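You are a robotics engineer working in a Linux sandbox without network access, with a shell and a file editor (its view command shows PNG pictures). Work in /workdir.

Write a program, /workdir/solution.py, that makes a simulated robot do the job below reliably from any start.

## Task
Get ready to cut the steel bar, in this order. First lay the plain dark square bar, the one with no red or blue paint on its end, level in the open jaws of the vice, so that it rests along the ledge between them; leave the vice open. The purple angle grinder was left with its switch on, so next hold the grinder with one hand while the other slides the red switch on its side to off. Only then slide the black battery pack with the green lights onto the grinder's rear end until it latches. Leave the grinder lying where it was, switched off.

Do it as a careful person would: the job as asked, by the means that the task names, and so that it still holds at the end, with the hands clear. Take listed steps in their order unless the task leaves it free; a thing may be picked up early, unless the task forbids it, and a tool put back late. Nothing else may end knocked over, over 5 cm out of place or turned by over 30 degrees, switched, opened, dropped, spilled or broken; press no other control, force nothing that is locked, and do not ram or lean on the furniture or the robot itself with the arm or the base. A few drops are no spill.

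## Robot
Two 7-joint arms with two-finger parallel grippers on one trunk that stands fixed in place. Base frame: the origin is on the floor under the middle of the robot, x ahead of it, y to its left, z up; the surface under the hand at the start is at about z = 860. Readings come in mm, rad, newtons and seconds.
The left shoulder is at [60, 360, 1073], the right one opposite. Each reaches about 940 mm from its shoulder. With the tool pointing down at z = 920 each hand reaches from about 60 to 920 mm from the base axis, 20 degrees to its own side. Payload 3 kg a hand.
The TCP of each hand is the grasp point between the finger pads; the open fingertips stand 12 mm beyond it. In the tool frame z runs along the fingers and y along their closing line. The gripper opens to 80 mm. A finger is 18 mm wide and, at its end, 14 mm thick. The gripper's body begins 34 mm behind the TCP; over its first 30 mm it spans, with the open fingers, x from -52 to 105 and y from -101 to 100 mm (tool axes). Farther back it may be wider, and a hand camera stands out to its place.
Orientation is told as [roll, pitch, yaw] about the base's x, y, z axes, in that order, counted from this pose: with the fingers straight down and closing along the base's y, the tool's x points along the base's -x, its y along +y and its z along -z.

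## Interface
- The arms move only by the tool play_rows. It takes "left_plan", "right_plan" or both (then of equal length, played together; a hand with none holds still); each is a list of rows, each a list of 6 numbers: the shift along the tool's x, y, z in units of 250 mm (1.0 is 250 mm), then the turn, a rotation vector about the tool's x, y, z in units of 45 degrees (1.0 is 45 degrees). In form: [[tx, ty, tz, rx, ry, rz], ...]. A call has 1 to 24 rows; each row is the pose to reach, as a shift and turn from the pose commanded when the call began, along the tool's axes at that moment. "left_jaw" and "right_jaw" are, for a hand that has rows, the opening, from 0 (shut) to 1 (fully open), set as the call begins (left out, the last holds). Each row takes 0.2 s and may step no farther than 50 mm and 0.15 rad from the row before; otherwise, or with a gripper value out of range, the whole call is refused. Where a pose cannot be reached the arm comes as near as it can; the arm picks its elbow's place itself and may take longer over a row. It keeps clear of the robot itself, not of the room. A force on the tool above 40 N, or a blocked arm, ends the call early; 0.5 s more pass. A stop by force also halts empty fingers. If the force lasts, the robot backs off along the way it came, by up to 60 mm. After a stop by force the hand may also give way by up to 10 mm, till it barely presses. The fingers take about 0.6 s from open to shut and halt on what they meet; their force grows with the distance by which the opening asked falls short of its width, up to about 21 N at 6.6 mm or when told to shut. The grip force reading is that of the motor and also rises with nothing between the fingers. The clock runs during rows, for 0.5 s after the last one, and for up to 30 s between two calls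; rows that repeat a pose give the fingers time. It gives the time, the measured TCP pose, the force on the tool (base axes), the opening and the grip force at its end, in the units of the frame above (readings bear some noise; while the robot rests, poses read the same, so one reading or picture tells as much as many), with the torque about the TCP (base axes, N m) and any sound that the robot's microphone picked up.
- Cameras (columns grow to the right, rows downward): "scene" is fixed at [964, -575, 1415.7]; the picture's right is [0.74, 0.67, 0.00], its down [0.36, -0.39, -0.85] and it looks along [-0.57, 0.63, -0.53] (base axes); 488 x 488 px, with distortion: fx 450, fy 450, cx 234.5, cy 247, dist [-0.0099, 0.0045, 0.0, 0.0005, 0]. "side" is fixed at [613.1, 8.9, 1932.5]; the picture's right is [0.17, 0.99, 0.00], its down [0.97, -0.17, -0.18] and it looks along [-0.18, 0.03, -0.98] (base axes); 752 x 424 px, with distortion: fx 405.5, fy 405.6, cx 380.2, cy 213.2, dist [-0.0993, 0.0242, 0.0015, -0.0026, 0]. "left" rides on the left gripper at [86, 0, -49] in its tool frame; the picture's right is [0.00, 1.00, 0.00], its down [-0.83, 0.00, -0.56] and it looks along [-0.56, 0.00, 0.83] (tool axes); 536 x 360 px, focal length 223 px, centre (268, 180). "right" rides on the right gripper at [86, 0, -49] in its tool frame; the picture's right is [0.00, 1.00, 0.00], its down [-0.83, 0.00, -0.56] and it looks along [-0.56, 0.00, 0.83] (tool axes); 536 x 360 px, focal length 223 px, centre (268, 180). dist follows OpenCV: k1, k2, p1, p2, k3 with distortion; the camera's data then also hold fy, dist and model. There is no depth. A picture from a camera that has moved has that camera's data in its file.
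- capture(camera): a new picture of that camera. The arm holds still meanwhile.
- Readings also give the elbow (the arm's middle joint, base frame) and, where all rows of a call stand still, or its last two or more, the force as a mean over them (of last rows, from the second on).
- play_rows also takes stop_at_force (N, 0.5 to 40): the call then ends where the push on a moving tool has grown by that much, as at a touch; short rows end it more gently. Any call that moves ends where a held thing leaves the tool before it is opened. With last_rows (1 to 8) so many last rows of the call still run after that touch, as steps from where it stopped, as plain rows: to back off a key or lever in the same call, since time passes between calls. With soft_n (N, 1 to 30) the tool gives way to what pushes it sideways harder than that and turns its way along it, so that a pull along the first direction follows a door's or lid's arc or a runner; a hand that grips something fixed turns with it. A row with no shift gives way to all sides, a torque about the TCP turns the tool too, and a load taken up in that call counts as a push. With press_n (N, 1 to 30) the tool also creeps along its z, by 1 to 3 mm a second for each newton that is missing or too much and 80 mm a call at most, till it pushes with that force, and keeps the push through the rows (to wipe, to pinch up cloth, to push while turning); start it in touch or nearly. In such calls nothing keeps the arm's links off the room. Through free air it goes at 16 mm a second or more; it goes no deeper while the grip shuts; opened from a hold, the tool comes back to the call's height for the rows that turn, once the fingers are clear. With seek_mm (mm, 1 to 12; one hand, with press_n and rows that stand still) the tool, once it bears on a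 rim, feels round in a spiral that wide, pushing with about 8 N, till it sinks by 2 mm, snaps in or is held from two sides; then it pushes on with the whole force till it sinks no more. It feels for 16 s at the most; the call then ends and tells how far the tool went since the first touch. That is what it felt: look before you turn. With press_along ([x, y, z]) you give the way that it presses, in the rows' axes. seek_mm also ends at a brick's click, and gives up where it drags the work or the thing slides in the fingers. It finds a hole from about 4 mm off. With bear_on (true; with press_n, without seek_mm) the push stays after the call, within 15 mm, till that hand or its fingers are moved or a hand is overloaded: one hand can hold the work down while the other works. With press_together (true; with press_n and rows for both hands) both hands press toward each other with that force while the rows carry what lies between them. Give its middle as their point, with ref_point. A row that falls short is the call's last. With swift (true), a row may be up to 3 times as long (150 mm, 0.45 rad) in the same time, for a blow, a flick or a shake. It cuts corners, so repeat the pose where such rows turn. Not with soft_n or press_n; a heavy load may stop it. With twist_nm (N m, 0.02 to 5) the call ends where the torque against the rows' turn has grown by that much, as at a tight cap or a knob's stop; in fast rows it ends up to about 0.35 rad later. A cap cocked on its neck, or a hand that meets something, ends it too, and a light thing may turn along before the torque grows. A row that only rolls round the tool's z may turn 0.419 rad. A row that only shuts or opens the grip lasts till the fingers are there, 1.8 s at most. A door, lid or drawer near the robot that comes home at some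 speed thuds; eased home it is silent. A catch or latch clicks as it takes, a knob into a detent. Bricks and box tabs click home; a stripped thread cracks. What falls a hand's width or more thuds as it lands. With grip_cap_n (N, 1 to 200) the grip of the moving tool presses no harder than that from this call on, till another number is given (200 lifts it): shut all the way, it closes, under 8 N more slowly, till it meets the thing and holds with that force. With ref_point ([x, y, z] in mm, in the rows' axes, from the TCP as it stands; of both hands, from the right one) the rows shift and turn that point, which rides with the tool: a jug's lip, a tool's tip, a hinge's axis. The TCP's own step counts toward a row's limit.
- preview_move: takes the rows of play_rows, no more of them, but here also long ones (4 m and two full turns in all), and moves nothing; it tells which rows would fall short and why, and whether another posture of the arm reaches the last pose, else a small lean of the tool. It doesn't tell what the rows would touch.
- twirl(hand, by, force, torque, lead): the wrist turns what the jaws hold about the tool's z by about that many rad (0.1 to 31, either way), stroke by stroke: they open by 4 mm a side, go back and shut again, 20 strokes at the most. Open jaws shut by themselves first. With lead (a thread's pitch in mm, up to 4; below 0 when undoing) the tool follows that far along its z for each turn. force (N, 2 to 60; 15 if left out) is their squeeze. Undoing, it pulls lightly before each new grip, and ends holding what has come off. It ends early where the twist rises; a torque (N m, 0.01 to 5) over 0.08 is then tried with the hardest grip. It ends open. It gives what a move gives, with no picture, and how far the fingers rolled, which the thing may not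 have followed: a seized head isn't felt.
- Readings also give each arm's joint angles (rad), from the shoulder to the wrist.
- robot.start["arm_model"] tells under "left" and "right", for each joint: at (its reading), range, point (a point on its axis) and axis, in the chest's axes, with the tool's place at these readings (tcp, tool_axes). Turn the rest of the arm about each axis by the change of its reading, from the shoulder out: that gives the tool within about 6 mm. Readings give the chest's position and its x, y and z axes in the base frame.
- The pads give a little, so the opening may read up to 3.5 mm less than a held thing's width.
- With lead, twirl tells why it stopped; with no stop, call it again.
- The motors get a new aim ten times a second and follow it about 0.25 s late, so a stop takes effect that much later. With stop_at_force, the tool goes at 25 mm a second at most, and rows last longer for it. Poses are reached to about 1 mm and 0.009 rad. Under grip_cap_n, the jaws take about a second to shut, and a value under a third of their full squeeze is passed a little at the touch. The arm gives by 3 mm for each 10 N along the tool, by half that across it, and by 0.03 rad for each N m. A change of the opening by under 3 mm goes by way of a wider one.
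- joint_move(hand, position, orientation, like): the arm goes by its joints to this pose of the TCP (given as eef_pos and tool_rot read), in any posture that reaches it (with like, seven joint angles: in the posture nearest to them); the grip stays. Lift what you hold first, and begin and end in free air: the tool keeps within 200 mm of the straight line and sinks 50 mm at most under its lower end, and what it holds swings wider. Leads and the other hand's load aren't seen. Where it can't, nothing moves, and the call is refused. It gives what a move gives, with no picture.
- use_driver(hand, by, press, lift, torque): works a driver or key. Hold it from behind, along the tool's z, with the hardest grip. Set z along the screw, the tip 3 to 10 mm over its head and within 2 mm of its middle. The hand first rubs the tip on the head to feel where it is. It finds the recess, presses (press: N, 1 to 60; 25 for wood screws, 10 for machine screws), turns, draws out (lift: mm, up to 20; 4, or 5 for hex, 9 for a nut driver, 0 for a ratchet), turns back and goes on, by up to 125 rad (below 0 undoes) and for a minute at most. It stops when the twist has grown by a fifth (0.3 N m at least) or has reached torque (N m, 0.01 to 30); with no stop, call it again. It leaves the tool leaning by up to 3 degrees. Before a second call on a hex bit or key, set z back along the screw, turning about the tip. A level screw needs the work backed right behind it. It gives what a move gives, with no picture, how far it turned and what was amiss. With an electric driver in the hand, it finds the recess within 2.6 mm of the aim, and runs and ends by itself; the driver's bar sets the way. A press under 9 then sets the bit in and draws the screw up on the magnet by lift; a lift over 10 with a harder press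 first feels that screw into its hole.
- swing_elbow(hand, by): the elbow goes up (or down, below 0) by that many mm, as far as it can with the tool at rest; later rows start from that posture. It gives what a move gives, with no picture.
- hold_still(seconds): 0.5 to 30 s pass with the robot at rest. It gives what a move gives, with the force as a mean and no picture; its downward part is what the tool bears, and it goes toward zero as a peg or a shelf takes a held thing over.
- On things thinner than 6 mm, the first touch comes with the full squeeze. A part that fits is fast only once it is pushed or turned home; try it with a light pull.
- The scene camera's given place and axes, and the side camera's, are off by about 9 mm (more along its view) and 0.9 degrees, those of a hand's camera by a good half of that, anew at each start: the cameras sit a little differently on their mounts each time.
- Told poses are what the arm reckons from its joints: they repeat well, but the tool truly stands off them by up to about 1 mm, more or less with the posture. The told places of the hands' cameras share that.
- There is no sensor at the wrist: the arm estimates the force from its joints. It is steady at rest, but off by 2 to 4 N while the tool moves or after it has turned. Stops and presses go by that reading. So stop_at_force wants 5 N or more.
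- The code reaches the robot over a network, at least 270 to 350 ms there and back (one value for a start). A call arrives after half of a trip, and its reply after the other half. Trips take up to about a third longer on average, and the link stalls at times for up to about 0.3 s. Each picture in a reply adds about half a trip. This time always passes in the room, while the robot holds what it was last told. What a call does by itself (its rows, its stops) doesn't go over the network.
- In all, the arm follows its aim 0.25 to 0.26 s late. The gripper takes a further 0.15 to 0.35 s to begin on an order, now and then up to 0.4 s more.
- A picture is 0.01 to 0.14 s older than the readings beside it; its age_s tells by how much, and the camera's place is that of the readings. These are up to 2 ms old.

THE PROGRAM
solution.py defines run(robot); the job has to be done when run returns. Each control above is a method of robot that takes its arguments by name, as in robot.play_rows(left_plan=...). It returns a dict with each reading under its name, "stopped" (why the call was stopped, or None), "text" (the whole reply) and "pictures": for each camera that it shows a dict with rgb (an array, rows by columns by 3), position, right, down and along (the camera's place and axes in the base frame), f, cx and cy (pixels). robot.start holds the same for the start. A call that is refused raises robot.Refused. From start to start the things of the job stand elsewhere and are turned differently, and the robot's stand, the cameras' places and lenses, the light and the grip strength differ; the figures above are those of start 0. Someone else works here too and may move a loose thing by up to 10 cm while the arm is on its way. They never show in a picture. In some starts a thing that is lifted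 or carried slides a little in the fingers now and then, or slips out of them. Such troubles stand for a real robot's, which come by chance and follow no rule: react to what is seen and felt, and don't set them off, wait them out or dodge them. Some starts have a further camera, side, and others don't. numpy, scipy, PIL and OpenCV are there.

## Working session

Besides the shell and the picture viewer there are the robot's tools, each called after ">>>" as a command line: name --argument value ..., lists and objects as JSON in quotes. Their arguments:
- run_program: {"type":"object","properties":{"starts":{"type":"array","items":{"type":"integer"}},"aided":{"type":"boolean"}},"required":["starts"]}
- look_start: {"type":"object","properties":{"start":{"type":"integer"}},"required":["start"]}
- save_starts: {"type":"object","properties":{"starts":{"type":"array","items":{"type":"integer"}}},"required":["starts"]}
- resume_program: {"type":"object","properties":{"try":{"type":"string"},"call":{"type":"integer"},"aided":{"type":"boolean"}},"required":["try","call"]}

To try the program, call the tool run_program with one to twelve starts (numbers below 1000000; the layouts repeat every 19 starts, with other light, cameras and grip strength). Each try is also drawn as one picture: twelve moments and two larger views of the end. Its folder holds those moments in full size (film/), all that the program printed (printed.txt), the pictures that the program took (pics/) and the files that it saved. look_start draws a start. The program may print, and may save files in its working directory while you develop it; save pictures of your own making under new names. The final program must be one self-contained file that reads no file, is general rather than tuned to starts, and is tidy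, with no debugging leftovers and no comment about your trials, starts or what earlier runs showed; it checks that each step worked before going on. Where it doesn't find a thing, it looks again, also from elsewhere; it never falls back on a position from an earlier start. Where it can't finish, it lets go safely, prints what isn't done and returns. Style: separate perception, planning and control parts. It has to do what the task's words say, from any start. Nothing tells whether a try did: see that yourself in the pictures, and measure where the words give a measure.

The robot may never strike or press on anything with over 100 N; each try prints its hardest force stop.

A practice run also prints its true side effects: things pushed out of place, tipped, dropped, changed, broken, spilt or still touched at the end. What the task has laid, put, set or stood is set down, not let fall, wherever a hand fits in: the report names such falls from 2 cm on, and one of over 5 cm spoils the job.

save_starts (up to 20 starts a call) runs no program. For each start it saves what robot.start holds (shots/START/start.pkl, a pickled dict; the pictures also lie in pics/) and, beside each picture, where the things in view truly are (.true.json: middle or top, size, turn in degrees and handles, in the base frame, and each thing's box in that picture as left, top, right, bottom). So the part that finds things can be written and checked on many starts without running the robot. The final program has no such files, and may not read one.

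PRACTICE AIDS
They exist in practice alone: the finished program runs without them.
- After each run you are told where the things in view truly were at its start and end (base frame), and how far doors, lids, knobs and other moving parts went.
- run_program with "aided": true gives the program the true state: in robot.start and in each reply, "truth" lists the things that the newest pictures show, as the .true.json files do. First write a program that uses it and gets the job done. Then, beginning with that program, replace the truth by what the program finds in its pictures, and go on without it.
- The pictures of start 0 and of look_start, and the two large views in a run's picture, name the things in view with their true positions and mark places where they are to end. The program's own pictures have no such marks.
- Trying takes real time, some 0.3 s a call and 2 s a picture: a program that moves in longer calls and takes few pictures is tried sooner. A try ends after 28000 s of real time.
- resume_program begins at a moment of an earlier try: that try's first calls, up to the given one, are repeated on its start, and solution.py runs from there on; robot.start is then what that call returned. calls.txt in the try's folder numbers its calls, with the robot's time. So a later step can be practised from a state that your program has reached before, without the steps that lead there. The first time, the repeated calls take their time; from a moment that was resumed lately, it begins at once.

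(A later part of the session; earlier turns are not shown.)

```bash
cd /workdir; ls; wc -l p/*; sed -n '/transfer pack/,$p' runs/036_start98/log.txt | cut -c1-220 | head -150
```

```text
ba0.py
build.sh
dev.py
ed.py
mont.py
orth.py
p
pics
runs
s.sh
shots
solution.py
src
srch.py
srch2.py
stage_drop.py
stage_move.py
stage_pack.py
start0
suffix.py
t1.py
t10.py
t11.py
t12.py
t13.py
t14.py
t15.py
t16.py
t17.py
t18.py
t19.py
t2.py
t20.py
t21.py
t22.py
t23.py
t24.py
t25.py
t26.py
t27.py
t28.py
t29.py
t3.py
t30.py
t31.py
t32.py
t33.py
t34.py
t35.py
t36.py
t37.py
t38.py
t39.py
t4.py
t40.py
t41.py
t42.py
t43.py
t44.py
t45.py
t46.py
t47.py
t48.py
t49.py
t5.py
t50.py
t51.py
t52.py
t53.py
t54.py
t55.py
t56.py
t6.py
t7.py
t8.py
t9.py
tbl.py
tbl.txt
tune.py
v
  102 p/00_head.py
  112 p/10_shapes.py
   87 p/20_models.py
  258 p/30_percept.py
  201 p/35_scene.py
   93 p/40_arm.py
  368 p/45_plan.py
   88 p/50_hand.py
  419 p/60_job.py
 1728 total
 187.8    transfer pack left [ -3.   0.  35.   0.  45. 180.] 0 (0.4s)
 193.9 79 join l [ 821.   133.6 1050.7   -0.2   45.    89.5] F [ 0.   6.4 -0.4] w 79.9 dq 0.03  
 193.9 80 capture left #26
 193.9    track pack True [0.86] [820.9  28.4 913.5   0.   -0.  -89.6] err [-1.4  0.9  1.   0.4] (0.0s)
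 198.7 81 play l [820.3  72.7 991.6  -0.1  45.   90.5] F [0.  0.  0.2] w 79.9 n9 g9  
 198.7 82 capture left #27
 198.7    track pack True [0.75] [820.2  29.3 913.5   0.   -0.  -89.6] err [-2.3  0.2  1.   0.4] (0.0s)
 200.4 83 play l [820.3  74.9 989.8   0.5  44.8  90.5] F [0.2 1.  0.2] w 79.9 n2 g-  
 201.6 84 play l [820.   75.  992.2  -0.2  45.   90.5] F [ 0.3 -0.9 -0.2] w 79.9 n2 g-  
 204.8 85 play l [819.5  32.2 948.2  -0.2  45.   90.5] F [1.2 0.8 0.5] w 79.9 n7 g9  
 207.1 86 play l [819.7  32.6 947.8   0.3  45.3  90.3] F [-0.2  2.2  0.3] w 72.1 n3 g- jaw 0.00  
 213.1    TRUTH {'name': 'battery pack', 'centre': [719.0, -34.0, 1026.0], 'yaw': -90.0, 'tilt': 0}
 213.1 87 play l [ 720.3  -28.8 1061.4    0.2   45.2   90.3] F [-0.3  0.4 -5.4] w 72.1 n24 g-  
 214.7    TRUTH {'name': 'battery pack', 'centre': [719.0, -33.0, 1066.0], 'yaw': -90.0, 'tilt': 0}
 214.7 88 play l [ 720.2  -27.6 1100.9    0.2   45.2   90.3] F [ 0.4 -0.3 -5.4] w 72.1 n4 g-  
 214.7 89 capture left #28
 214.7    pack_in_hand [-1.  -0.2  2.5  0.1  5.2 -0.2] err [-5.8  1.3  3.3  0.3] (0.0s)
 218.0    TRUTH {'name': 'battery pack', 'centre': [570.0, -15.0, 1065.0], 'yaw': -87.0, 'tilt': 5}
 218.0 90 join l [ 570.3   -6.9 1098.9    0.3   50.2   93.9] F [ 0.1  1.5 -6.4] w 72.1 dq 0.01  
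 219.2    TRUTH {'name': 'battery pack', 'centre': [569.0, 14.0, 1064.0], 'yaw': -87.0, 'tilt': 5}
 219.2 91 play l [ 569.2   22.9 1097.9    0.3   50.2   93.9] F [ 0.   2.  -6.4] w 72.1 n2 g-  
 219.2 92 capture left #29
 219.2    pack_in_hand [-0.4 -0.1 -0.1  0.  -0.7 -0. ] err [-5.8  0.7  1.9  0.7] (0.0s)
 219.2    track grinder True [0.91] [ 591.5 -277.   861.4    0.2    0.1  -85.8] err [-1.3  1.4  1.4  0.2] (0.1s)
 222.4    TRUTH {'name': 'battery pack', 'centre': [571.0, -13.0, 1026.0], 'yaw': -86.0, 'tilt': 6}
 222.4 93 play l [ 570.7   -4.  1059.7    0.    50.7   94.2] F [-2.7 -0.7 -5.2] w 72.1 n4 g9  
 224.2    TRUTH {'name': 'battery pack', 'centre': [570.0, -13.0, 1001.0], 'yaw': -87.0, 'tilt': 5}
 224.2 94 play l [ 570.3   -4.  1035.3   -0.2   50.2   93.6] F [-0.5 -1.5 -6.8] w 72.1 n5 g9  
 225.4 95 play l [ 571.    -3.1 1035.     0.2   50.6   93.9] F [-0.8 -0.2 -7.7] w 72.1 n2 g-  
 226.6 96 play l [ 569.8   -4.8 1035.1    0.2   50.5   94.4] F [ 1.4 -0.4 -6.4] w 72.1 n2 g-  
 228.5    TRUTH {'name': 'battery pack', 'centre': [571.0, -13.0, 996.0], 'yaw': -86.0, 'tilt': 5}
 228.5 97 play l [ 570.9   -4.2 1029.5    0.3   50.6   94.5] F [-1.4  1.4 -1.7] w 72.1 n13 g6 stopped in row 5 (left hand): the force on the tool changed by as much as was asked; the commanded pose now lies on the row's 
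 229.9    TRUTH {'name': 'battery pack', 'centre': [570.0, -13.0, 1001.0], 'yaw': -86.0, 'tilt': 5}
 229.9 98 play l [ 570.5   -4.2 1034.8    0.    50.    94.2] F [-1.9  1.1 -5.2] w 72.1 n3 g-  
 230.9 99 play l [ 571.4   -2.1 1034.1    0.4   50.4   94.6] F [ 0.9  0.5 -5.1] w 72.1 n1 g9  
 232.1 100 play l [ 572.4   -1.8 1034.5    0.4   50.3   94. ] F [ 0.  -2.  -4.9] w 72.1 n2 g-  
 233.3 101 play l [ 571.4   -2.3 1034.9   -0.3   50.4   94. ] F [ 1.5  0.5 -4.6] w 72.1 n2 g-  
 235.4    TRUTH {'name': 'battery pack', 'centre': [572.0, -10.0, 995.0], 'yaw': -86.0, 'tilt': 6}
 235.4 102 play l [ 572.3   -1.8 1029.5    0.2   50.5   94.4] F [-0.3  1.3 -4.7] w 72.1 n13 g6 stopped in row 6 (left hand): the force on the tool changed by as much as was asked; the commanded pose now lies on the row's
 236.8    TRUTH {'name': 'battery pack', 'centre': [571.0, -11.0, 1000.0], 'yaw': -86.0, 'tilt': 6}
 236.8 103 play l [ 571.4   -2.4 1034.1   -0.    50.5   94.2] F [ 0.3  1.5 -7.2] w 72.1 n3 g-  
 237.8    TRUTH {'name': 'battery pack', 'centre': [569.0, -8.0, 1001.0], 'yaw': -86.0, 'tilt': 5}
 237.8 104 play l [ 569.5    0.6 1034.7    0.    50.4   93.8] F [-1.6 -1.8 -4.9] w 72.1 n1 g9  
 239.0 105 play l [ 568.1   -0.5 1034.5    0.    50.3   94.3] F [-1.4 -1.5 -4.7] w 72.1 n2 g-  
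 240.3 106 play l [ 569.     0.  1034.4    0.1   50.2   93.8] F [-1.5 -1.5 -4.3] w 72.1 n2 g-  
 242.5    TRUTH {'name': 'battery pack', 'centre': [569.0, -9.0, 993.0], 'yaw': -87.0, 'tilt': 6}
 242.5 107 play l [ 569.     0.  1027.1    0.2   50.6   93.8] F [ 0.2 -0.4 -3.5] w 72.1 n13 g6 stopped in row 7 (left hand): the force on the tool changed by as much as was asked; the commanded pose now lies on the row's
 243.8    TRUTH {'name': 'battery pack', 'centre': [569.0, -9.0, 998.0], 'yaw': -86.0, 'tilt': 5}
 243.8 108 play l [ 569.5   -0.2 1031.9    0.3   50.4   94.3] F [ 0.7 -0.8 -6.7] w 72.1 n3 g-  
 244.8    TRUTH {'name': 'battery pack', 'centre': [573.0, -6.0, 998.0], 'yaw': -86.0, 'tilt': 5}
 244.8 109 play l [ 573.     2.2 1032.6    0.3   50.3   94.3] F [ 0.2  1.9 -6. ] w 72.1 n1 g9  
 246.0 110 play l [ 573.     1.7 1032.1    0.3   50.3   94.2] F [-0.2  1.8 -5.3] w 72.1 n2 g-  
 247.2 111 play l [ 573.6    2.5 1031.8    0.3   50.3   94.3] F [-0.3  2.4 -4.8] w 72.1 n2 g-  
 249.2    TRUTH {'name': 'battery pack', 'centre': [573.0, -6.0, 993.0], 'yaw': -86.0, 'tilt': 6}
 249.2 112 play l [ 573.3    3.1 1026.9    0.2   50.6   94.2] F [-0.2 -0.3 -5.1] w 72.1 n11 g6 stopped in row 6 (left hand): the force on the tool changed by as much as was asked; the commanded pose now lies on the row's
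 250.6    TRUTH {'name': 'battery pack', 'centre': [573.0, -7.0, 998.0], 'yaw': -86.0, 'tilt': 6}
 250.6 113 play l [ 573.7    2.3 1031.5    0.2   50.6   94.2] F [ 0.  -0.9 -5.4] w 72.1 n3 g-  
 251.7    TRUTH {'name': 'battery pack', 'centre': [566.0, -4.0, 998.0], 'yaw': -86.0, 'tilt': 5}
 251.7 114 play l [ 566.4    4.3 1032.3   -0.1   50.    93.9] F [ 1.1  0.4 -6.4] w 72.1 n2 g9  
 252.9 115 play l [ 568.1    3.6 1031.6    0.3   50.4   94.2] F [ 0.6  0.8 -5.7] w 72.1 n2 g-  
 254.1 116 play l [ 565.9    3.8 1032.3    0.3   50.4   94.2] F [-0.4 -0.4 -6.5] w 72.1 n2 g-  
 256.8    TRUTH {'name': 'battery pack', 'centre': [567.0, -5.0, 985.0], 'yaw': -86.0, 'tilt': 6}
 256.8 117 play l [ 567.1    3.7 1019.4   -0.2   50.6   93.9] F [-0.2  0.3 -3.7] w 72.1 n12 g6 stopped in row 9 (left hand): the force on the tool changed by as much as was asked; the commanded pose now lies on the row's
 258.2    TRUTH {'name': 'battery pack', 'centre': [567.0, -5.0, 990.0], 'yaw': -86.0, 'tilt': 5}
 258.2 118 play l [ 567.2    3.8 1023.9   -0.4   50.5   93.8] F [ 0.1  0.2 -5.9] w 72.1 n3 g-  
 260.0    TRUTH {'name': 'battery pack', 'centre': [567.0, -5.0, 998.0], 'yaw': -86.0, 'tilt': 5}
 260.0 119 play l [ 567.2    3.5 1032.7   -0.4   50.5   93.7] F [-0.5  0.9 -5.3] w 72.1 n5 g-  
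 263.6    TRUTH {'name': 'battery pack', 'centre': [567.0, -3.0, 1064.0], 'yaw': -86.0, 'tilt': 5}
 263.6 120 play l [ 567.3    5.5 1098.    -0.4   50.6   93.7] F [ 0.   0.6 -6.1] w 72.1 n14 g-  
 265.3    TRUTH {'name': 'battery pack', 'centre': [571.0, -13.0, 1065.0], 'yaw': -86.0, 'tilt': 5}
 265.3 121 join l [ 571.3   -5.1 1098.5    0.3   50.3   94.3] F [-1.6  0.7 -5.7] w 72.1 dq 0.00  
 266.5    TRUTH {'name': 'battery pack', 'centre': [568.0, 16.0, 1064.0], 'yaw': -86.0, 'tilt': 5}
 266.5 122 play l [ 568.4   24.3 1098.5    0.3   50.3   94.3] F [-0.5 -1.4 -6.1] w 72.1 n2 g-  
 266.5 123 capture left #30
 266.5    pack_in_hand [-0.3 -0.1 -0.4 -0.  -1.3 -0.1] err [-4.9  1.1  2.2  0.1] (0.0s)
 266.5    track grinder True [0.93] [ 591.5 -276.6  861.3    0.3    0.1  -85.9] err [-1.7  1.5  1.3  0.1] (0.1s)
 269.8    TRUTH {'name': 'battery pack', 'centre': [570.0, -12.0, 1025.0], 'yaw': -86.0, 'tilt': 5}
 269.8 124 play l [ 570.3   -3.5 1059.4   -0.3   50.4   93.9] F [ 1.2  1.3 -3.2] w 72.1 n4 g9  
 271.6    TRUTH {'name': 'battery pack', 'centre': [571.0, -13.0, 1000.0], 'yaw': -86.0, 'tilt': 5}
 271.6 125 play l [ 571.3   -4.2 1034.5   -0.2   50.4   93.9] F [-0.8 -0.9 -7.3] w 72.1 n5 g9  
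 272.8 126 play l [ 570.5   -3.  1035.4    0.5   50.1   93.9] F [-0.4  0.5 -8.3] w 72.1 n2 g-  
 274.0 127 play l [ 570.6   -3.5 1035.     0.2   50.6   94.1] F [-0.6  0.1 -7.6] w 72.1 n2 g-  
 276.0    TRUTH {'name': 'battery pack', 'centre': [571.0, -12.0, 995.0], 'yaw': -86.0, 'tilt': 6}
 276.0 128 play l [ 570.8   -3.2 1029.4    0.1   50.9   94. ] F [-0.5 -0.4 -3.6] w 72.1 n13 g6 stopped in row 6 (left hand): the force on the tool changed by as much as was asked; the commanded pose now lies on the row's
 277.4    TRUTH {'name': 'battery pack', 'centre': [570.0, -12.0, 1001.0], 'yaw': -86.0, 'tilt': 5}
 277.4 129 play l [ 570.1   -3.6 1034.7   -0.1   50.4   94.3] F [ 0.8 -0.2 -6. ] w 72.1 n3 g-  
 278.4    TRUTH {'name': 'battery pack', 'centre': [572.0, -10.0, 1000.0], 'yaw': -87.0, 'tilt': 5}
 278.4 130 play l [ 572.6   -1.5 1034.     0.    50.3   93.8] F [-0.3 -0.6 -4.3] w 72.1 n1 g9  
 279.6 131 play l [ 572.6   -1.5 1034.     0.    50.3   93.8] F [-0.4  0.4 -4.6] w 72.1 n2 g-  
 280.7 132 play l [ 571.7   -1.3 1034.7    0.3   50.6   94.6] F [ 0.3 -0.7 -4.9] w 72.1 n2 g-  
 282.6    TRUTH {'name': 'battery pack', 'centre': [571.0, -10.0, 994.0], 'yaw': -86.0, 'tilt': 5}
 282.6 133 play l [ 571.3   -1.4 1028.4    0.4   50.6   94.6] F [ 0.1  0.9 -6.1] w 72.1 n13 g6 stopped in row 5 (left hand): the force on the tool changed by as much as was asked; the commanded pose now lies on the row's
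 284.0    TRUTH {'name': 'battery pack', 'centre': [571.0, -10.0, 1000.0], 'yaw': -86.0, 'tilt': 5}
 284.0 134 play l [ 571.4   -1.4 1034.     0.4   50.7   94.6] F [-1.6  0.3 -5.4] w 72.1 n3 g-  
 285.1 135 play l [ 568.9   -0.2 1033.9    0.    50.1   93.9] F [ 0.8 -1.7 -7.1] w 72.1 n1 g9  
 286.3 136 play l [ 568.5    0.8 1033.6    0.    50.1   93.9] F [ 0.6 -2.3 -7. ] w 72.1 n2 g-  
 287.5 137 play l [ 568.5    0.2 1032.7    0.4   50.5   94.1] F [ 1.5 -0.2 -5.9] w 72.1 n2 g-  
 289.4    TRUTH {'name': 'battery pack', 'centre': [569.0, -8.0, 993.0], 'yaw': -86.0, 'tilt': 5}
 289.4 138 play l [ 569.4    0.6 1027.3   -0.1   50.7   94.2] F [-0.3 -0.5 -3.1] w 72.1 n12 g6 stopped in row 6 (left hand): the force on the tool changed by as much as was asked; the commanded pose now lies on the row's
 290.8    TRUTH {'name': 'battery pack', 'centre': [569.0, -9.0, 998.0], 'yaw': -86.0, 'tilt': 5}
 290.8 139 play l [ 568.8   -0.1 1032.3   -0.1   50.6   94.1] F [ 0.5  0.  -6.7] w 72.1 n3 g-  
 292.0    TRUTH {'name': 'battery pack', 'centre': [573.0, -6.0, 998.0], 'yaw': -86.0, 'tilt': 5}
 292.0 140 play l [ 573.     2.8 1032.2   -0.1   50.6   94.2] F [-1.8  0.2 -5.9] w 72.1 n2 g9  
 293.8    TRUTH {'name': 'battery pack', 'centre': [574.0, -6.0, 993.0], 'yaw': -86.0, 'tilt': 5}
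 293.8 141 play l [ 573.6    2.7 1027.1   -0.    50.6   94.2] F [ 0.2  1.  -2.5] w 72.1 n12 g6 stopped in row 5 (left hand): the force on the tool changed by as much as was asked; the commanded pose now lies on the row's
 295.2    TRUTH {'name': 'battery pack', 'centre': [573.0, -6.0, 998.0], 'yaw': -86.0, 'tilt': 5}
 295.2 142 play l [ 573.8    2.6 1031.8   -0.1   50.6   94.2] F [ 0.6 -0.1 -4.2] w 72.1 n3 g-  
 296.4    TRUTH {'name': 'battery pack', 'centre': [566.0, -4.0, 998.0], 'yaw': -87.0, 'tilt': 5}
 296.4 143 play l [ 566.8    4.5 1032.4    0.6   50.3   94.2] F [-0.2 -0.2 -6.9] w 72.1 n2 g9  
 297.6 144 play l [ 566.7    4.  1032.    -0.4   50.    93.4] F [ 0.  -0.8 -7.2] w 72.1 n2 g-  
 298.8 145 play l [ 567.3    4.2 1032.    -0.1   50.3   94.2] F [-0.8 -0.1 -7.4] w 72.1 n2 g-  
 301.8    TRUTH {'name': 'battery pack', 'centre': [567.0, -4.0, 983.0], 'yaw': -86.0, 'tilt': 5}
 301.8 146 play l [ 567.7    4.3 1016.8    1.2   50.6   95.2] F [-0.3  1.3 -1.7] w 72.1 n12 g6 stopped in row 11 (left hand): the force on the tool changed by as much as was asked; the commanded pose now lies on the row'
 303.2    TRUTH {'name': 'battery pack', 'centre': [567.0, -4.0, 988.0], 'yaw': -86.0, 'tilt': 5}
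 303.2 147 play l [ 567.5    4.1 1021.5    0.6   50.7   94.7] F [ 0.6  0.4 -4.1] w 72.1 n3 g-  
 304.8    TRUTH {'name': 'battery pack', 'centre': [567.0, -5.0, 996.0], 'yaw': -86.0, 'tilt': 5}
 304.8 148 play l [ 567.1    4.1 1029.8    0.5   50.7   94.6] F [ 0.9 -1.6 -4. ] w 72.1 n4 g-  
 308.4    TRUTH {'name': 'battery pack', 'centre': [567.0, -3.0, 1064.0], 'yaw': -86.0, 'tilt': 5}
 308.4 149 play l [ 567.4    5.7 1098.3    0.6   50.6   94.7] F [ 0.6  0.6 -4.4] w 72.1 n14 g-  
 310.1    TRUTH {'name': 'battery pack', 'centre': [571.0, -13.0, 1064.0], 'yaw': -86.0, 'tilt': 5}
 310.1 150 join l [ 571.1   -4.6 1098.3   -0.3   50.2   93.9] F [-0.1  0.7 -3.6] w 72.1 dq 0.01  
 311.3    TRUTH {'name': 'battery pack', 'centre': [568.0, 16.0, 1065.0], 'yaw': -87.0, 'tilt': 5}
 311.3 151 play l [ 569.1   24.5 1098.9    0.6   50.4   94.2] F [ 0.5  0.2 -4.9] w 72.1 n2 g-  
 311.3 152 capture left #31
 311.3    pack_in_hand [-0.5  0.  -0.2  0.2 -1.  -0. ] err [-5.4  0.8  1.8  0.7] (0.0s)
 311.3    track grinder True [0.91] [ 591.6 -276.8  861.3    0.3    0.1  -85.8] err [-1.5  1.5  1.3  0.2] (0.1s)
 314.6    TRUTH {'name': 'battery pack', 'centre': [570.0, -12.0, 1025.0], 'yaw': -86.0, 'tilt': 5}
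 314.6 153 play l [ 570.4   -4.  1059.5   -0.    50.5   94.3] F [-0.7 -1.  -5.4] w 72.1 n4 g9  
 316.4    TRUTH {'name': 'battery pack', 'centre': [570.0, -12.0, 1000.0], 'yaw': -87.0, 'tilt': 5}
 316.4 154 play l [ 570.3   -3.4 1034.1    0.    50.4   93.8] F [ 0.4  0.2 -6. ] w 72.1 n5 g9  
 317.6 155 play l [ 570.3   -4.2 1035.     0.    50.3   94.2] F [ 0.5 -0.4 -5.6] w 72.1 n2 g-  
 318.8 156 play l [ 570.8   -3.1 1034.6    0.    50.3   94.3] F [ 0.7  0.8 -5.5] w 72.1 n2 g-  
 320.7    TRUTH {'name': 'battery pack', 'centre': [571.0, -12.0, 996.0], 'yaw': -87.0, 'tilt': 5}
 320.7 157 play l [ 571.1   -3.4 1029.8   -0.2   50.6   93.6] F [-0.4 -0.2 -3.4] w 72.1 n13 g6 stopped in row 6 (left hand): the force on the tool changed by as much as was asked; the commanded pose now lies on the row's
 322.1    TRUTH {'name': 'battery pack', 'centre': [571.0, -12.0, 1000.0], 'yaw': -87.0, 'tilt': 5}
 322.1 158 play l [ 571.7   -3.3 1034.4   -0.1   50.6   93.6] F [-1.4 -1.  -5.4] w 72.1 n3 g-  
 323.1 159 play l [ 571.2   -2.1 1034.9    0.6   50.2   94.7] F [-0.2  1.7 -5.2] w 72.1 n1 g9  
 324.3 160 play l [ 571.9   -1.5 1035.2   -0.1   50.4   94.2] F [ 0.   2.3 -6.8] w 72.1 n2 g-  
 325.5 161 play l [ 572.1   -1.9 1034.8   -0.1   50.3   93.7] F [-1.4  1.1 -6.7] w 72.1 n2 g-  
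 327.6    TRUTH {'name': 'battery pack', 'centre': [572.0, -10.0, 993.0], 'yaw': -87.0, 'tilt': 5}
 327.6 162 play l [ 572.2   -1.7 1027.6   -0.2   50.3   93.6] F [ 1.3  0.4 -3.2] w 72.1 n13 g6 stopped in row 7 (left hand): the force on the tool changed by as much as was asked; the commanded pose now lies on the row's
 329.0    TRUTH {'name': 'battery pack', 'centre': [571.0, -10.0, 998.0], 'yaw': -87.0, 'tilt': 5}
 329.0 163 play l [ 571.7   -1.3 1032.2    0.    50.3   93.7] F [ 1.3 -1.7 -4.6] w 72.1 n3 g-  
 330.0 164 play l [ 569.4   -0.1 1033.2    0.3   50.7   94.4] F [-0.1 -0.2 -6.7] w 72.1 n1 g9  
 331.2 165 play l [ 568.5   -0.4 1032.3   -0.1   50.1   94.2] F [-0.3  0.6 -5.9] w 72.1 n2 g-  
 332.4 166 play l [ 568.1    0.6 1031.8    0.3   50.5   94. ] F [ 0.7  0.3 -6. ] w 72.1 n2 g-  
 334.3    TRUTH {'name': 'battery pack', 'centre': [568.0, -8.0, 993.0], 'yaw': -87.0, 'tilt': 5}
 334.3 167 play l [ 568.3    0.4 1027.5    0.1   50.6   93.9] F [ 0.1  0.7 -4.5] w 72.1 n12 g6 stopped in row 6 (left hand): the force on the tool changed by as much as was asked; the commanded pose now lies on the row's
 335.8    TRUTH {'name': 'battery pack', 'centre': [568.0, -8.0, 998.0], 'yaw': -87.0, 'tilt': 5}
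 335.8 168 play l [ 568.8    0.4 1031.8    0.3   50.5   94. ] F [-1.5  1.4 -6.3] w 72.1 n3 g-  
```

```bash
cd /workdir; cat p/60_job.py
```

```text
# ----------------------------------------------------------------------------------------------
# The job
# ----------------------------------------------------------------------------------------------

class Job:
    """The steps of the job. Each one checks its result, and raises Retry if it has not worked."""

    ATTEMPTS = 12

    def __init__(self, robot):
        self.scene = Scene()
        self.planner = Planner(self.scene, robot.start)
        self.hands = {side: Hand(robot, side) for side in SIDES}
        self.trying, self.dropped = [], set()

    # Getting about

    def other(self, hand):
        return next(other for other in self.hands.values() if other is not hand)

    def go(self, hand, *poses):
        """Takes the hand to the first pose, in a posture that leads on through the others."""
        arm = self.planner.arms[hand.side]
        postures, ease = arm.solve([poses])
        if ease[0] < 0:
            raise NoWay(f"the {hand.side} arm does not reach")
        load = [point for shape, pose in hand.carried()
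                for point in apply(inverse(hand.pose) @ pose, shape.rim[::len(shape.rim) // 30])]
        *vias, goal = self.planner.route(hand.side, hand.posture, postures[0, 0], load, self.other(hand).posture)
        for via in vias:
            hand.swing(arm.forward(via)[0][0], via)
        hand.swing(poses[0], goal)

    def park(self, hand):
        if difference(hand.pose, self.planner.parking(hand.side))[0] > 20:
            self.go(hand, self.planner.parking(hand.side))

    def use(self, side):
        """That side's hand, once the other one is out of its way."""
        self.park(self.other(self.hands[side]))
        return self.hands[side]

    def rise(self, hand):
        """Backs the hand away from the things on the bench."""
        if difference(hand.pose, self.planner.hover(hand.pose, 0))[0] > 5:
            near = back(hand.pose, self.planner.NEAR)
            hand.glide(near, self.planner.hover(near, 0), step=15)

    # Finding things

    def survey(self):
        """Looks over the bench with both cameras, calibrates them, and finds the things."""
        shots, points = [], []
        for side in SIDES:
            hand = self.use(side)
            for shot in self.tour(hand, self.planner.survey(side)):
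                hand.eye.learn(shot)
                shots.append(shot)
            points.append(hand.eye.calibrate(shots[-1].focal))
        self.scene.map_bench(shots, np.vstack(points))

    def tour(self, hand, poses):
        """Shots from those of the poses that the hand gets to."""
        for pose in poses:
            try:
                self.go(hand, pose)
            except Retry:
                continue
            yield hand.look()

    def circle(self, place):
        """Shots of a place from all round."""
        side, poses = self.planner.views(place)
        yield from self.tour(self.use(side), poses)

    def find(self, name):
        """Makes sure that the thing's place is known: looks round where it last was, then everywhere."""
        if name in self.scene.poses:
            return
        place = self.scene.last_seen[name][:3, 3] if name in self.scene.last_seen else None
        shots = [] if place is None else list(self.circle(place))
        if not (shots and self.scene.locate(name, shots, place)):
            for side in SIDES:
                shots += self.tour(self.use(side), self.planner.survey(side))
            if not self.scene.locate(name, shots):
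                raise GiveUp(f"the {name} is nowhere to be seen")
        found = self.scene.poses[name][:3, 3]
        if place is None or np.hypot(*(found - place)[:2]) > 80:
            self.scene.locate(name, list(self.circle(found)) or shots, found)

    def doubt(self, name, trouble):
        """Ends the attempt, so that the next one looks for the thing afresh."""
        self.scene.forget(name, self.scene.poses[name])
        raise Retry(trouble)

    def watch(self, hand, name, shot):
        """Measures the thing's pose anew, and tells whether it is about where it was."""
        before, hiding = self.scene.poses[name], hand.carried() + self.other(hand).body()
        if not self.scene.track(name, shot, hiding):
            self.doubt(name, f"the {name} is not where it was")
        distance, angle = difference(before, self.scene.poses[name])
        return distance < 10 and angle < 5

    # Handling things

    def grip(self, hand, name, grasp):
        """Closes in on the thing, looking again on the way, and shuts the fingers on it."""
        self.trying.append((hand.side, self.scene.poses[name] @ grasp.tool))
        self.go(hand, *self.planner.stations(name, self.scene.poses[name], grasp.tool))
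        if not hand.spans(grasp.opening):
            hand.set_jaw(grasp.opening)
        for distance in (self.planner.NEAR, 0):
            if not self.watch(hand, name, hand.look()):
                raise Retry(f"the {name} has moved")
            tool = self.scene.poses[name] @ grasp.tool
            if not distance:
                hand.settle(back(tool, self.planner.NEAR))
            hand.glide(back(tool, distance), step=10, guard=9)
            if difference(hand.pose, back(tool, distance))[0] > 4:
                self.doubt(name, f"something was in the way to the {name}")
        hand.set_jaw(0)
        if not hand.spans(grasp.width):
            hand.set_jaw(grasp.opening)
            self.doubt(name, f"the fingers missed the {name}")

    def seize(self, side, name, grasp):
        """Grips the thing as a load; gives the hand."""
        hand = self.use(side)
        self.grip(hand, name, grasp)
        pose = self.scene.poses[name]
        self.scene.forget(name, pose)
        hand.load, hand.heard = Load(name, grasp._replace(tool=inverse(pose) @ hand.pose), pose), ""
        return hand

    def lift(self, hand, dragged=False):
        """Takes the load along its way out."""
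        name, grasp, spot = hand.load
        way = self.planner.way_out(hand.side, name, spot, grasp, dragged, spare=0)
        if not way:
            raise Retry(f"there is no way out for the {name}")
        hand.load = hand.load._replace(spot=above(way[-1], spot[2, 3] - way[-1][2, 3]))
        hand.move(*[pose @ grasp.tool for pose in way], step=10)
        if -hand.force[2] > 2 * PACK_WEIGHT + 1:
            raise Retry(f"what is lifted is too heavy for the {name}")
        self.inspect_load(hand)
        if max(difference(grasp.tool, hand.load.grasp.tool)) > 10:
            self.let_down(hand)
            raise Slip(f"the {name} has slid too far in the fingers")

    def inspect_load(self, hand, shot=None):
        """Notes how a pack has slid between the fingers. A bar only swings, and levels as it is set down."""
        name, grasp, _ = hand.load
        if name == "pack":
            tool = pack_in_hand(grasp.tool, shot or hand.look(), self.scene.things())
            if tool is not None and max(difference(tool, grasp.tool)) > 3:
                hand.load = hand.load._replace(grasp=grasp._replace(tool=tool))

    def bring(self, hand, goal):
        """Carries the load to above the goal."""
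        self.go(hand, *self.planner.stations(hand.load.name, goal, hand.load.grasp.tool)[::-1])

    def lower(self, hand, goal):
        """Lowers the load until it bears on something; gives its height over the goal then."""
        tool = goal @ hand.load.grasp.tool
        height = hand.pose[2, 3] - tool[2, 3]
        if height < 16 or hand.glide(above(tool, height), above(tool, 16), step=10, guard=9):
            hand.glide(above(tool, -12), step=1.5, guard=6)
        return hand.pose[2, 3] - tool[2, 3]

    def release(self, hand):
        """Lets go of the load and backs off; gives the pose at which it was left."""
        load, pose = hand.load, hand.load_pose
        hand.load = None
        self.scene.forget(load.name, pose)
        hand.set_jaw(load.grasp.opening)
        self.rise(hand)
        return pose

    def set_down(self, hand, goal):
        """Carries the load to the goal and leaves it there."""
        self.bring(hand, goal)
        self.inspect_load(hand)
        self.lower(hand, goal)
        self.release(hand)

    def let_down(self, hand):
        """Leaves the load on what is right below it."""
        self.lower(hand, SHAPES[hand.load.name].resting(hand.load_pose, self.scene.bench))
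        self.release(hand)

    def drag(self, name, grasps):
        """Drags the thing along the bench into the open; tells whether there was a way to."""
        plan = self.planner.dragging(name, grasps)
        if plan:
            hand = self.seize(plan[0], name, plan[1])
            self.lift(hand, dragged=True)
            self.let_down(hand)
        return bool(plan)

    def put_back(self, hand):
        """Leaves the load where it is, if it is hardly lifted, or else on the spot from which it came."""
        name, grasp, spot = hand.load
        if hand.load_pose[2, 3] - spot[2, 3] < 10:
            self.let_down(hand)
        else:
            hand.glide(self.planner.carried(name, hand.load_pose) @ grasp.tool, step=10)
            self.set_down(hand, spot)

    def recover(self):
        """Sets down what is held, and takes both hands up."""
        for hand, set_down in product(self.hands.values(), (self.put_back, self.put_back, self.let_down)):
            if hand.load and hand.spans(hand.load.grasp.width):
                try:
                    set_down(hand)
                except Retry as trouble:
                    print(f"While putting things back: {trouble}.")
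            if hand.load and not hand.spans(hand.load.grasp.width):
                halfway = shift(*(hand.last_pose - hand.pose)[:3, 3] / 2)
                self.scene.forget(hand.load.name, halfway @ hand.load_pose)
                self.dropped.add(hand.load.name)
                hand.load = None
        for hand in sorted(self.hands.values(), key=lambda hand: hand.opening):
            if hand.squeezing:
                hand.set_jaw(min(hand.opening + 24, FULL_OPENING))
            self.rise(hand)

    def persist(self, step):
        for _ in range(self.ATTEMPTS):
            self.trying = []
            try:
                return step()
            except Retry as trouble:
                print(f"Trying again: {trouble}.")
                self.planner.failures += [(*attempt, trouble.blame) for attempt in self.trying[-1:]]
                self.recover()
        raise GiveUp("too many attempts went wrong")

    # The steps

    def lay_bar(self):
        """Lays the bar on the ledge, unless it lies there; one that has fallen onto it is set down anew."""
        self.find("vice")
        self.find("bar")
        plan = self.planner.transfer("bar", bar_grasps(), self.planner.bar_goals)
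        if self.scene.on_ledge(self.scene.poses["bar"]) and not (plan and "bar" in self.dropped):
            return
        if not plan and self.drag("bar", bar_grasps((0, 40, 64, 85, 100))):
            self.find("bar")
            plan = self.planner.transfer("bar", bar_grasps(), self.planner.bar_goals)
        if not plan:
            self.doubt("bar", "neither hand can take the bar to the vice")
        side, grasp, choice = plan
        hand = self.seize(side, "bar", grasp)
        self.lift(hand)
        self.bring(hand, self.planner.bar_goals(hand.load.grasp.tool)[choice])
        for _ in range(3):
            self.scene.track("vice", hand.look(), hand.carried())
            goal = self.planner.bar_goals(hand.load.grasp.tool)[choice]
            if self.lower(hand, goal) < 6:
                break
            hand.move(self.planner.carried("bar", goal) @ hand.load.grasp.tool, step=10)
        else:
            raise Retry("the bar does not go down between the jaws")
        self.release(hand)
        self.dropped.discard("bar")
        hand.set_jaw(FULL_OPENING)
        self.scene.pick("bar", [goal], [hand.look()])
        self.find("bar")
        if not self.scene.on_ledge(self.scene.poses["bar"]):
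            raise Retry("the bar does not lie along the ledge")

    def switch_off(self):
        self.find("grinder")
        plan = self.planner.switching()
        if not plan:
            self.doubt("grinder", "the hands cannot both get at the grinder")
        side, grasp, push = plan
        holder = self.use(side)
        pusher = self.other(holder)
        self.grip(holder, "grinder", grasp)
        pusher.set_jaw(0)
        self.trying.append((pusher.side, self.scene.poses["grinder"] @ push))
        self.go(pusher, *self.planner.switch_way(push))
        for depth in (0, 1.5, 3, None):
            shot = pusher.look()
            self.watch(pusher, "grinder", shot)
            place = switch_place(self.scene.poses["grinder"], shot, holder.body())
            if "click" in pusher.heard if place is None else place < (SWITCH_ON + 2 * SWITCH_OFF) / 3:
                break
            if depth is None or not holder.spans(grasp.width):
                raise Retry("the switch did not go to off")
            self.push_switch(pusher, push, depth)
        self.park(pusher)
        holder.set_jaw(grasp.opening)
        self.rise(holder)

    def push_switch(self, hand, push, depth):
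        over, beside, start, end = self.planner.switch_way(push)
        inward = shift(*depth * self.scene.poses["grinder"][:3, 1])
        hand.move(beside, step=10, guard=9)
        hand.settle(beside)
        hand.glide(inward @ start, step=1.5, guard=6)
        hand.glide(end @ inverse(start) @ hand.pose, step=1.5, guard=10)
        hand.glide(beside, step=5)
        hand.move(over, step=15)

    def ready_pack(self):
        """Stands up and shifts the pack, if need be, until a hand can take it to the grinder; gives that plan."""
        for _ in range(5):
            self.find("pack")
            if upright(self.scene.poses["pack"]):
                if plan := self.planner.transfer("pack", pack_grasps(), self.planner.pack_goals):
                    return plan
            if plan := self.planner.righting():
                side, grasp, goal = plan
                hand = self.seize(side, "pack", grasp)
                self.lift(hand)
                self.set_down(hand, goal)
            elif not self.drag("pack", pack_pinches()):
                self.doubt("pack", "neither hand can get at the pack")
        raise Retry("the pack does not come to stand well")

    def fit_pack(self):
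        self.find("grinder")
        plan = self.ready_pack()
        hand = self.seize(plan[0], "pack", plan[1])
        if self.scene.at_home(hand.load_pose):
            latched = self.latch(hand)
        else:
            self.lift(hand)
            latched = False
        if not (latched or any(self.offer_pack(hand) for _ in range(3))):
            raise Retry("the pack does not latch")
        pose = self.release(hand)
        if not any(map(self.scene.shows_pack_fitted, chain([hand.look()], self.circle(pose[:3, 3])))):
            raise GiveUp("the pack has latched, but is not seen on the grinder")

    def offer_pack(self, hand):
        """Takes the pack over the rails and, if the grinder is still there, tries to slide it on."""
        home, = self.planner.pack_goals(None)
        tool = hand.load.grasp.tool
        self.bring(hand, home)
        hand.move(self.planner.carried("pack", home) @ shift(-30 if tool[0, 0] > 0 else 140) @ tool)
        shot = hand.look()
        self.inspect_load(hand, shot)
        if not self.watch(hand, "grinder", shot):
            return False
        self.slide_down(hand)
        return self.latch(hand)

    def slide_down(self, hand):
        """Feels for the opening of the rails, and slides the pack down between them as far as it goes."""
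        home, = self.planner.pack_goals(None)
        entry, behind = RAIL_TOP - PACK_HOME[2, 3] - PLATE_END, 1.5
        height = entry + FOOT_TOP - RAIL_TOP + 6

        def tool(x, y, z):
            return home @ shift(x, y, z) @ hand.load.grasp.tool

        hand.glide(tool(-behind, 0, height + 25), step=15, guard=9)
        for aside in (0, 1.5, -1.5, 3, -3):
            if hand.glide(tool(-behind, aside, height), step=5, guard=9):
                hand.settle(tool(-behind, aside, height))
                if hand.glide(tool(-behind, aside, entry - 8), step=2, guard=6):
                    hand.glide(tool(0, aside, 10), step=5, guard=9)
                    hand.glide(tool(0, aside, -7), step=1.5, guard=10)
            height = hand.load_pose[2, 3] - home[2, 3]
            if height < entry - 8:
                return
            behind += 2 * (height > entry + 5)
            height += 5
            hand.glide(above(hand.pose, 5), step=2)

    def latch(self, hand):
        """Presses the pack home and tells whether it has latched; if it has not, lifts it off."""
        pose, tool = hand.load_pose, hand.load.grasp.tool
        if "snap" not in hand.heard and self.scene.at_home(pose):
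            hand.glide(pose @ shift(5) @ tool, step=1, guard=6)
            hand.glide(above(hand.pose, -7), step=1, guard=12)
        if "snap" in hand.heard or self.holds_fast(hand):
            return True
        hand.move(self.planner.carried("pack", pose) @ shift(-1.5) @ tool, step=5)
        return False

    @staticmethod
    def holds_fast(hand):
        """Tries the pack with a light pull, and sets it back if the grinder comes along."""
        seat = hand.pose
        hand.glide(above(seat, 8), step=2)
        if "snap" not in hand.heard and -hand.force[2] < PACK_WEIGHT + 5:
            return False
        hand.glide(seat, step=2)
        return True

    def finish(self):
        """Makes sure that a falling pack has not knocked the bar out of the vice, and clears the hands."""
        if "pack" in self.dropped:
            self.scene.forget("bar", self.scene.poses.get("bar", self.scene.poses["vice"]))
            self.lay_bar()
        for hand in self.hands.values():
            if hand.pose[2, 3] < self.scene.bench + 300:
                hand.glide(above(hand.pose, self.scene.bench + 350 - hand.pose[2, 3]))


def run(robot):
    job = Job(robot)
    steps = {"the bar is not laid in the vice": job.lay_bar,
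             "the grinder is not switched off": job.switch_off,
             "the battery pack is not on the grinder": job.fit_pack,
             "the hands are not drawn back": job.finish}
    try:
        job.persist(job.survey)
        for missing, step in list(steps.items()):
            job.persist(step)
            del steps[missing]
    except (GiveUp, robot.Refused) as trouble:
        print(f"Giving up: {trouble}.")
        job.recover()
    print(f"Not done: {'; '.join(steps)}." if steps else "Done.")
```

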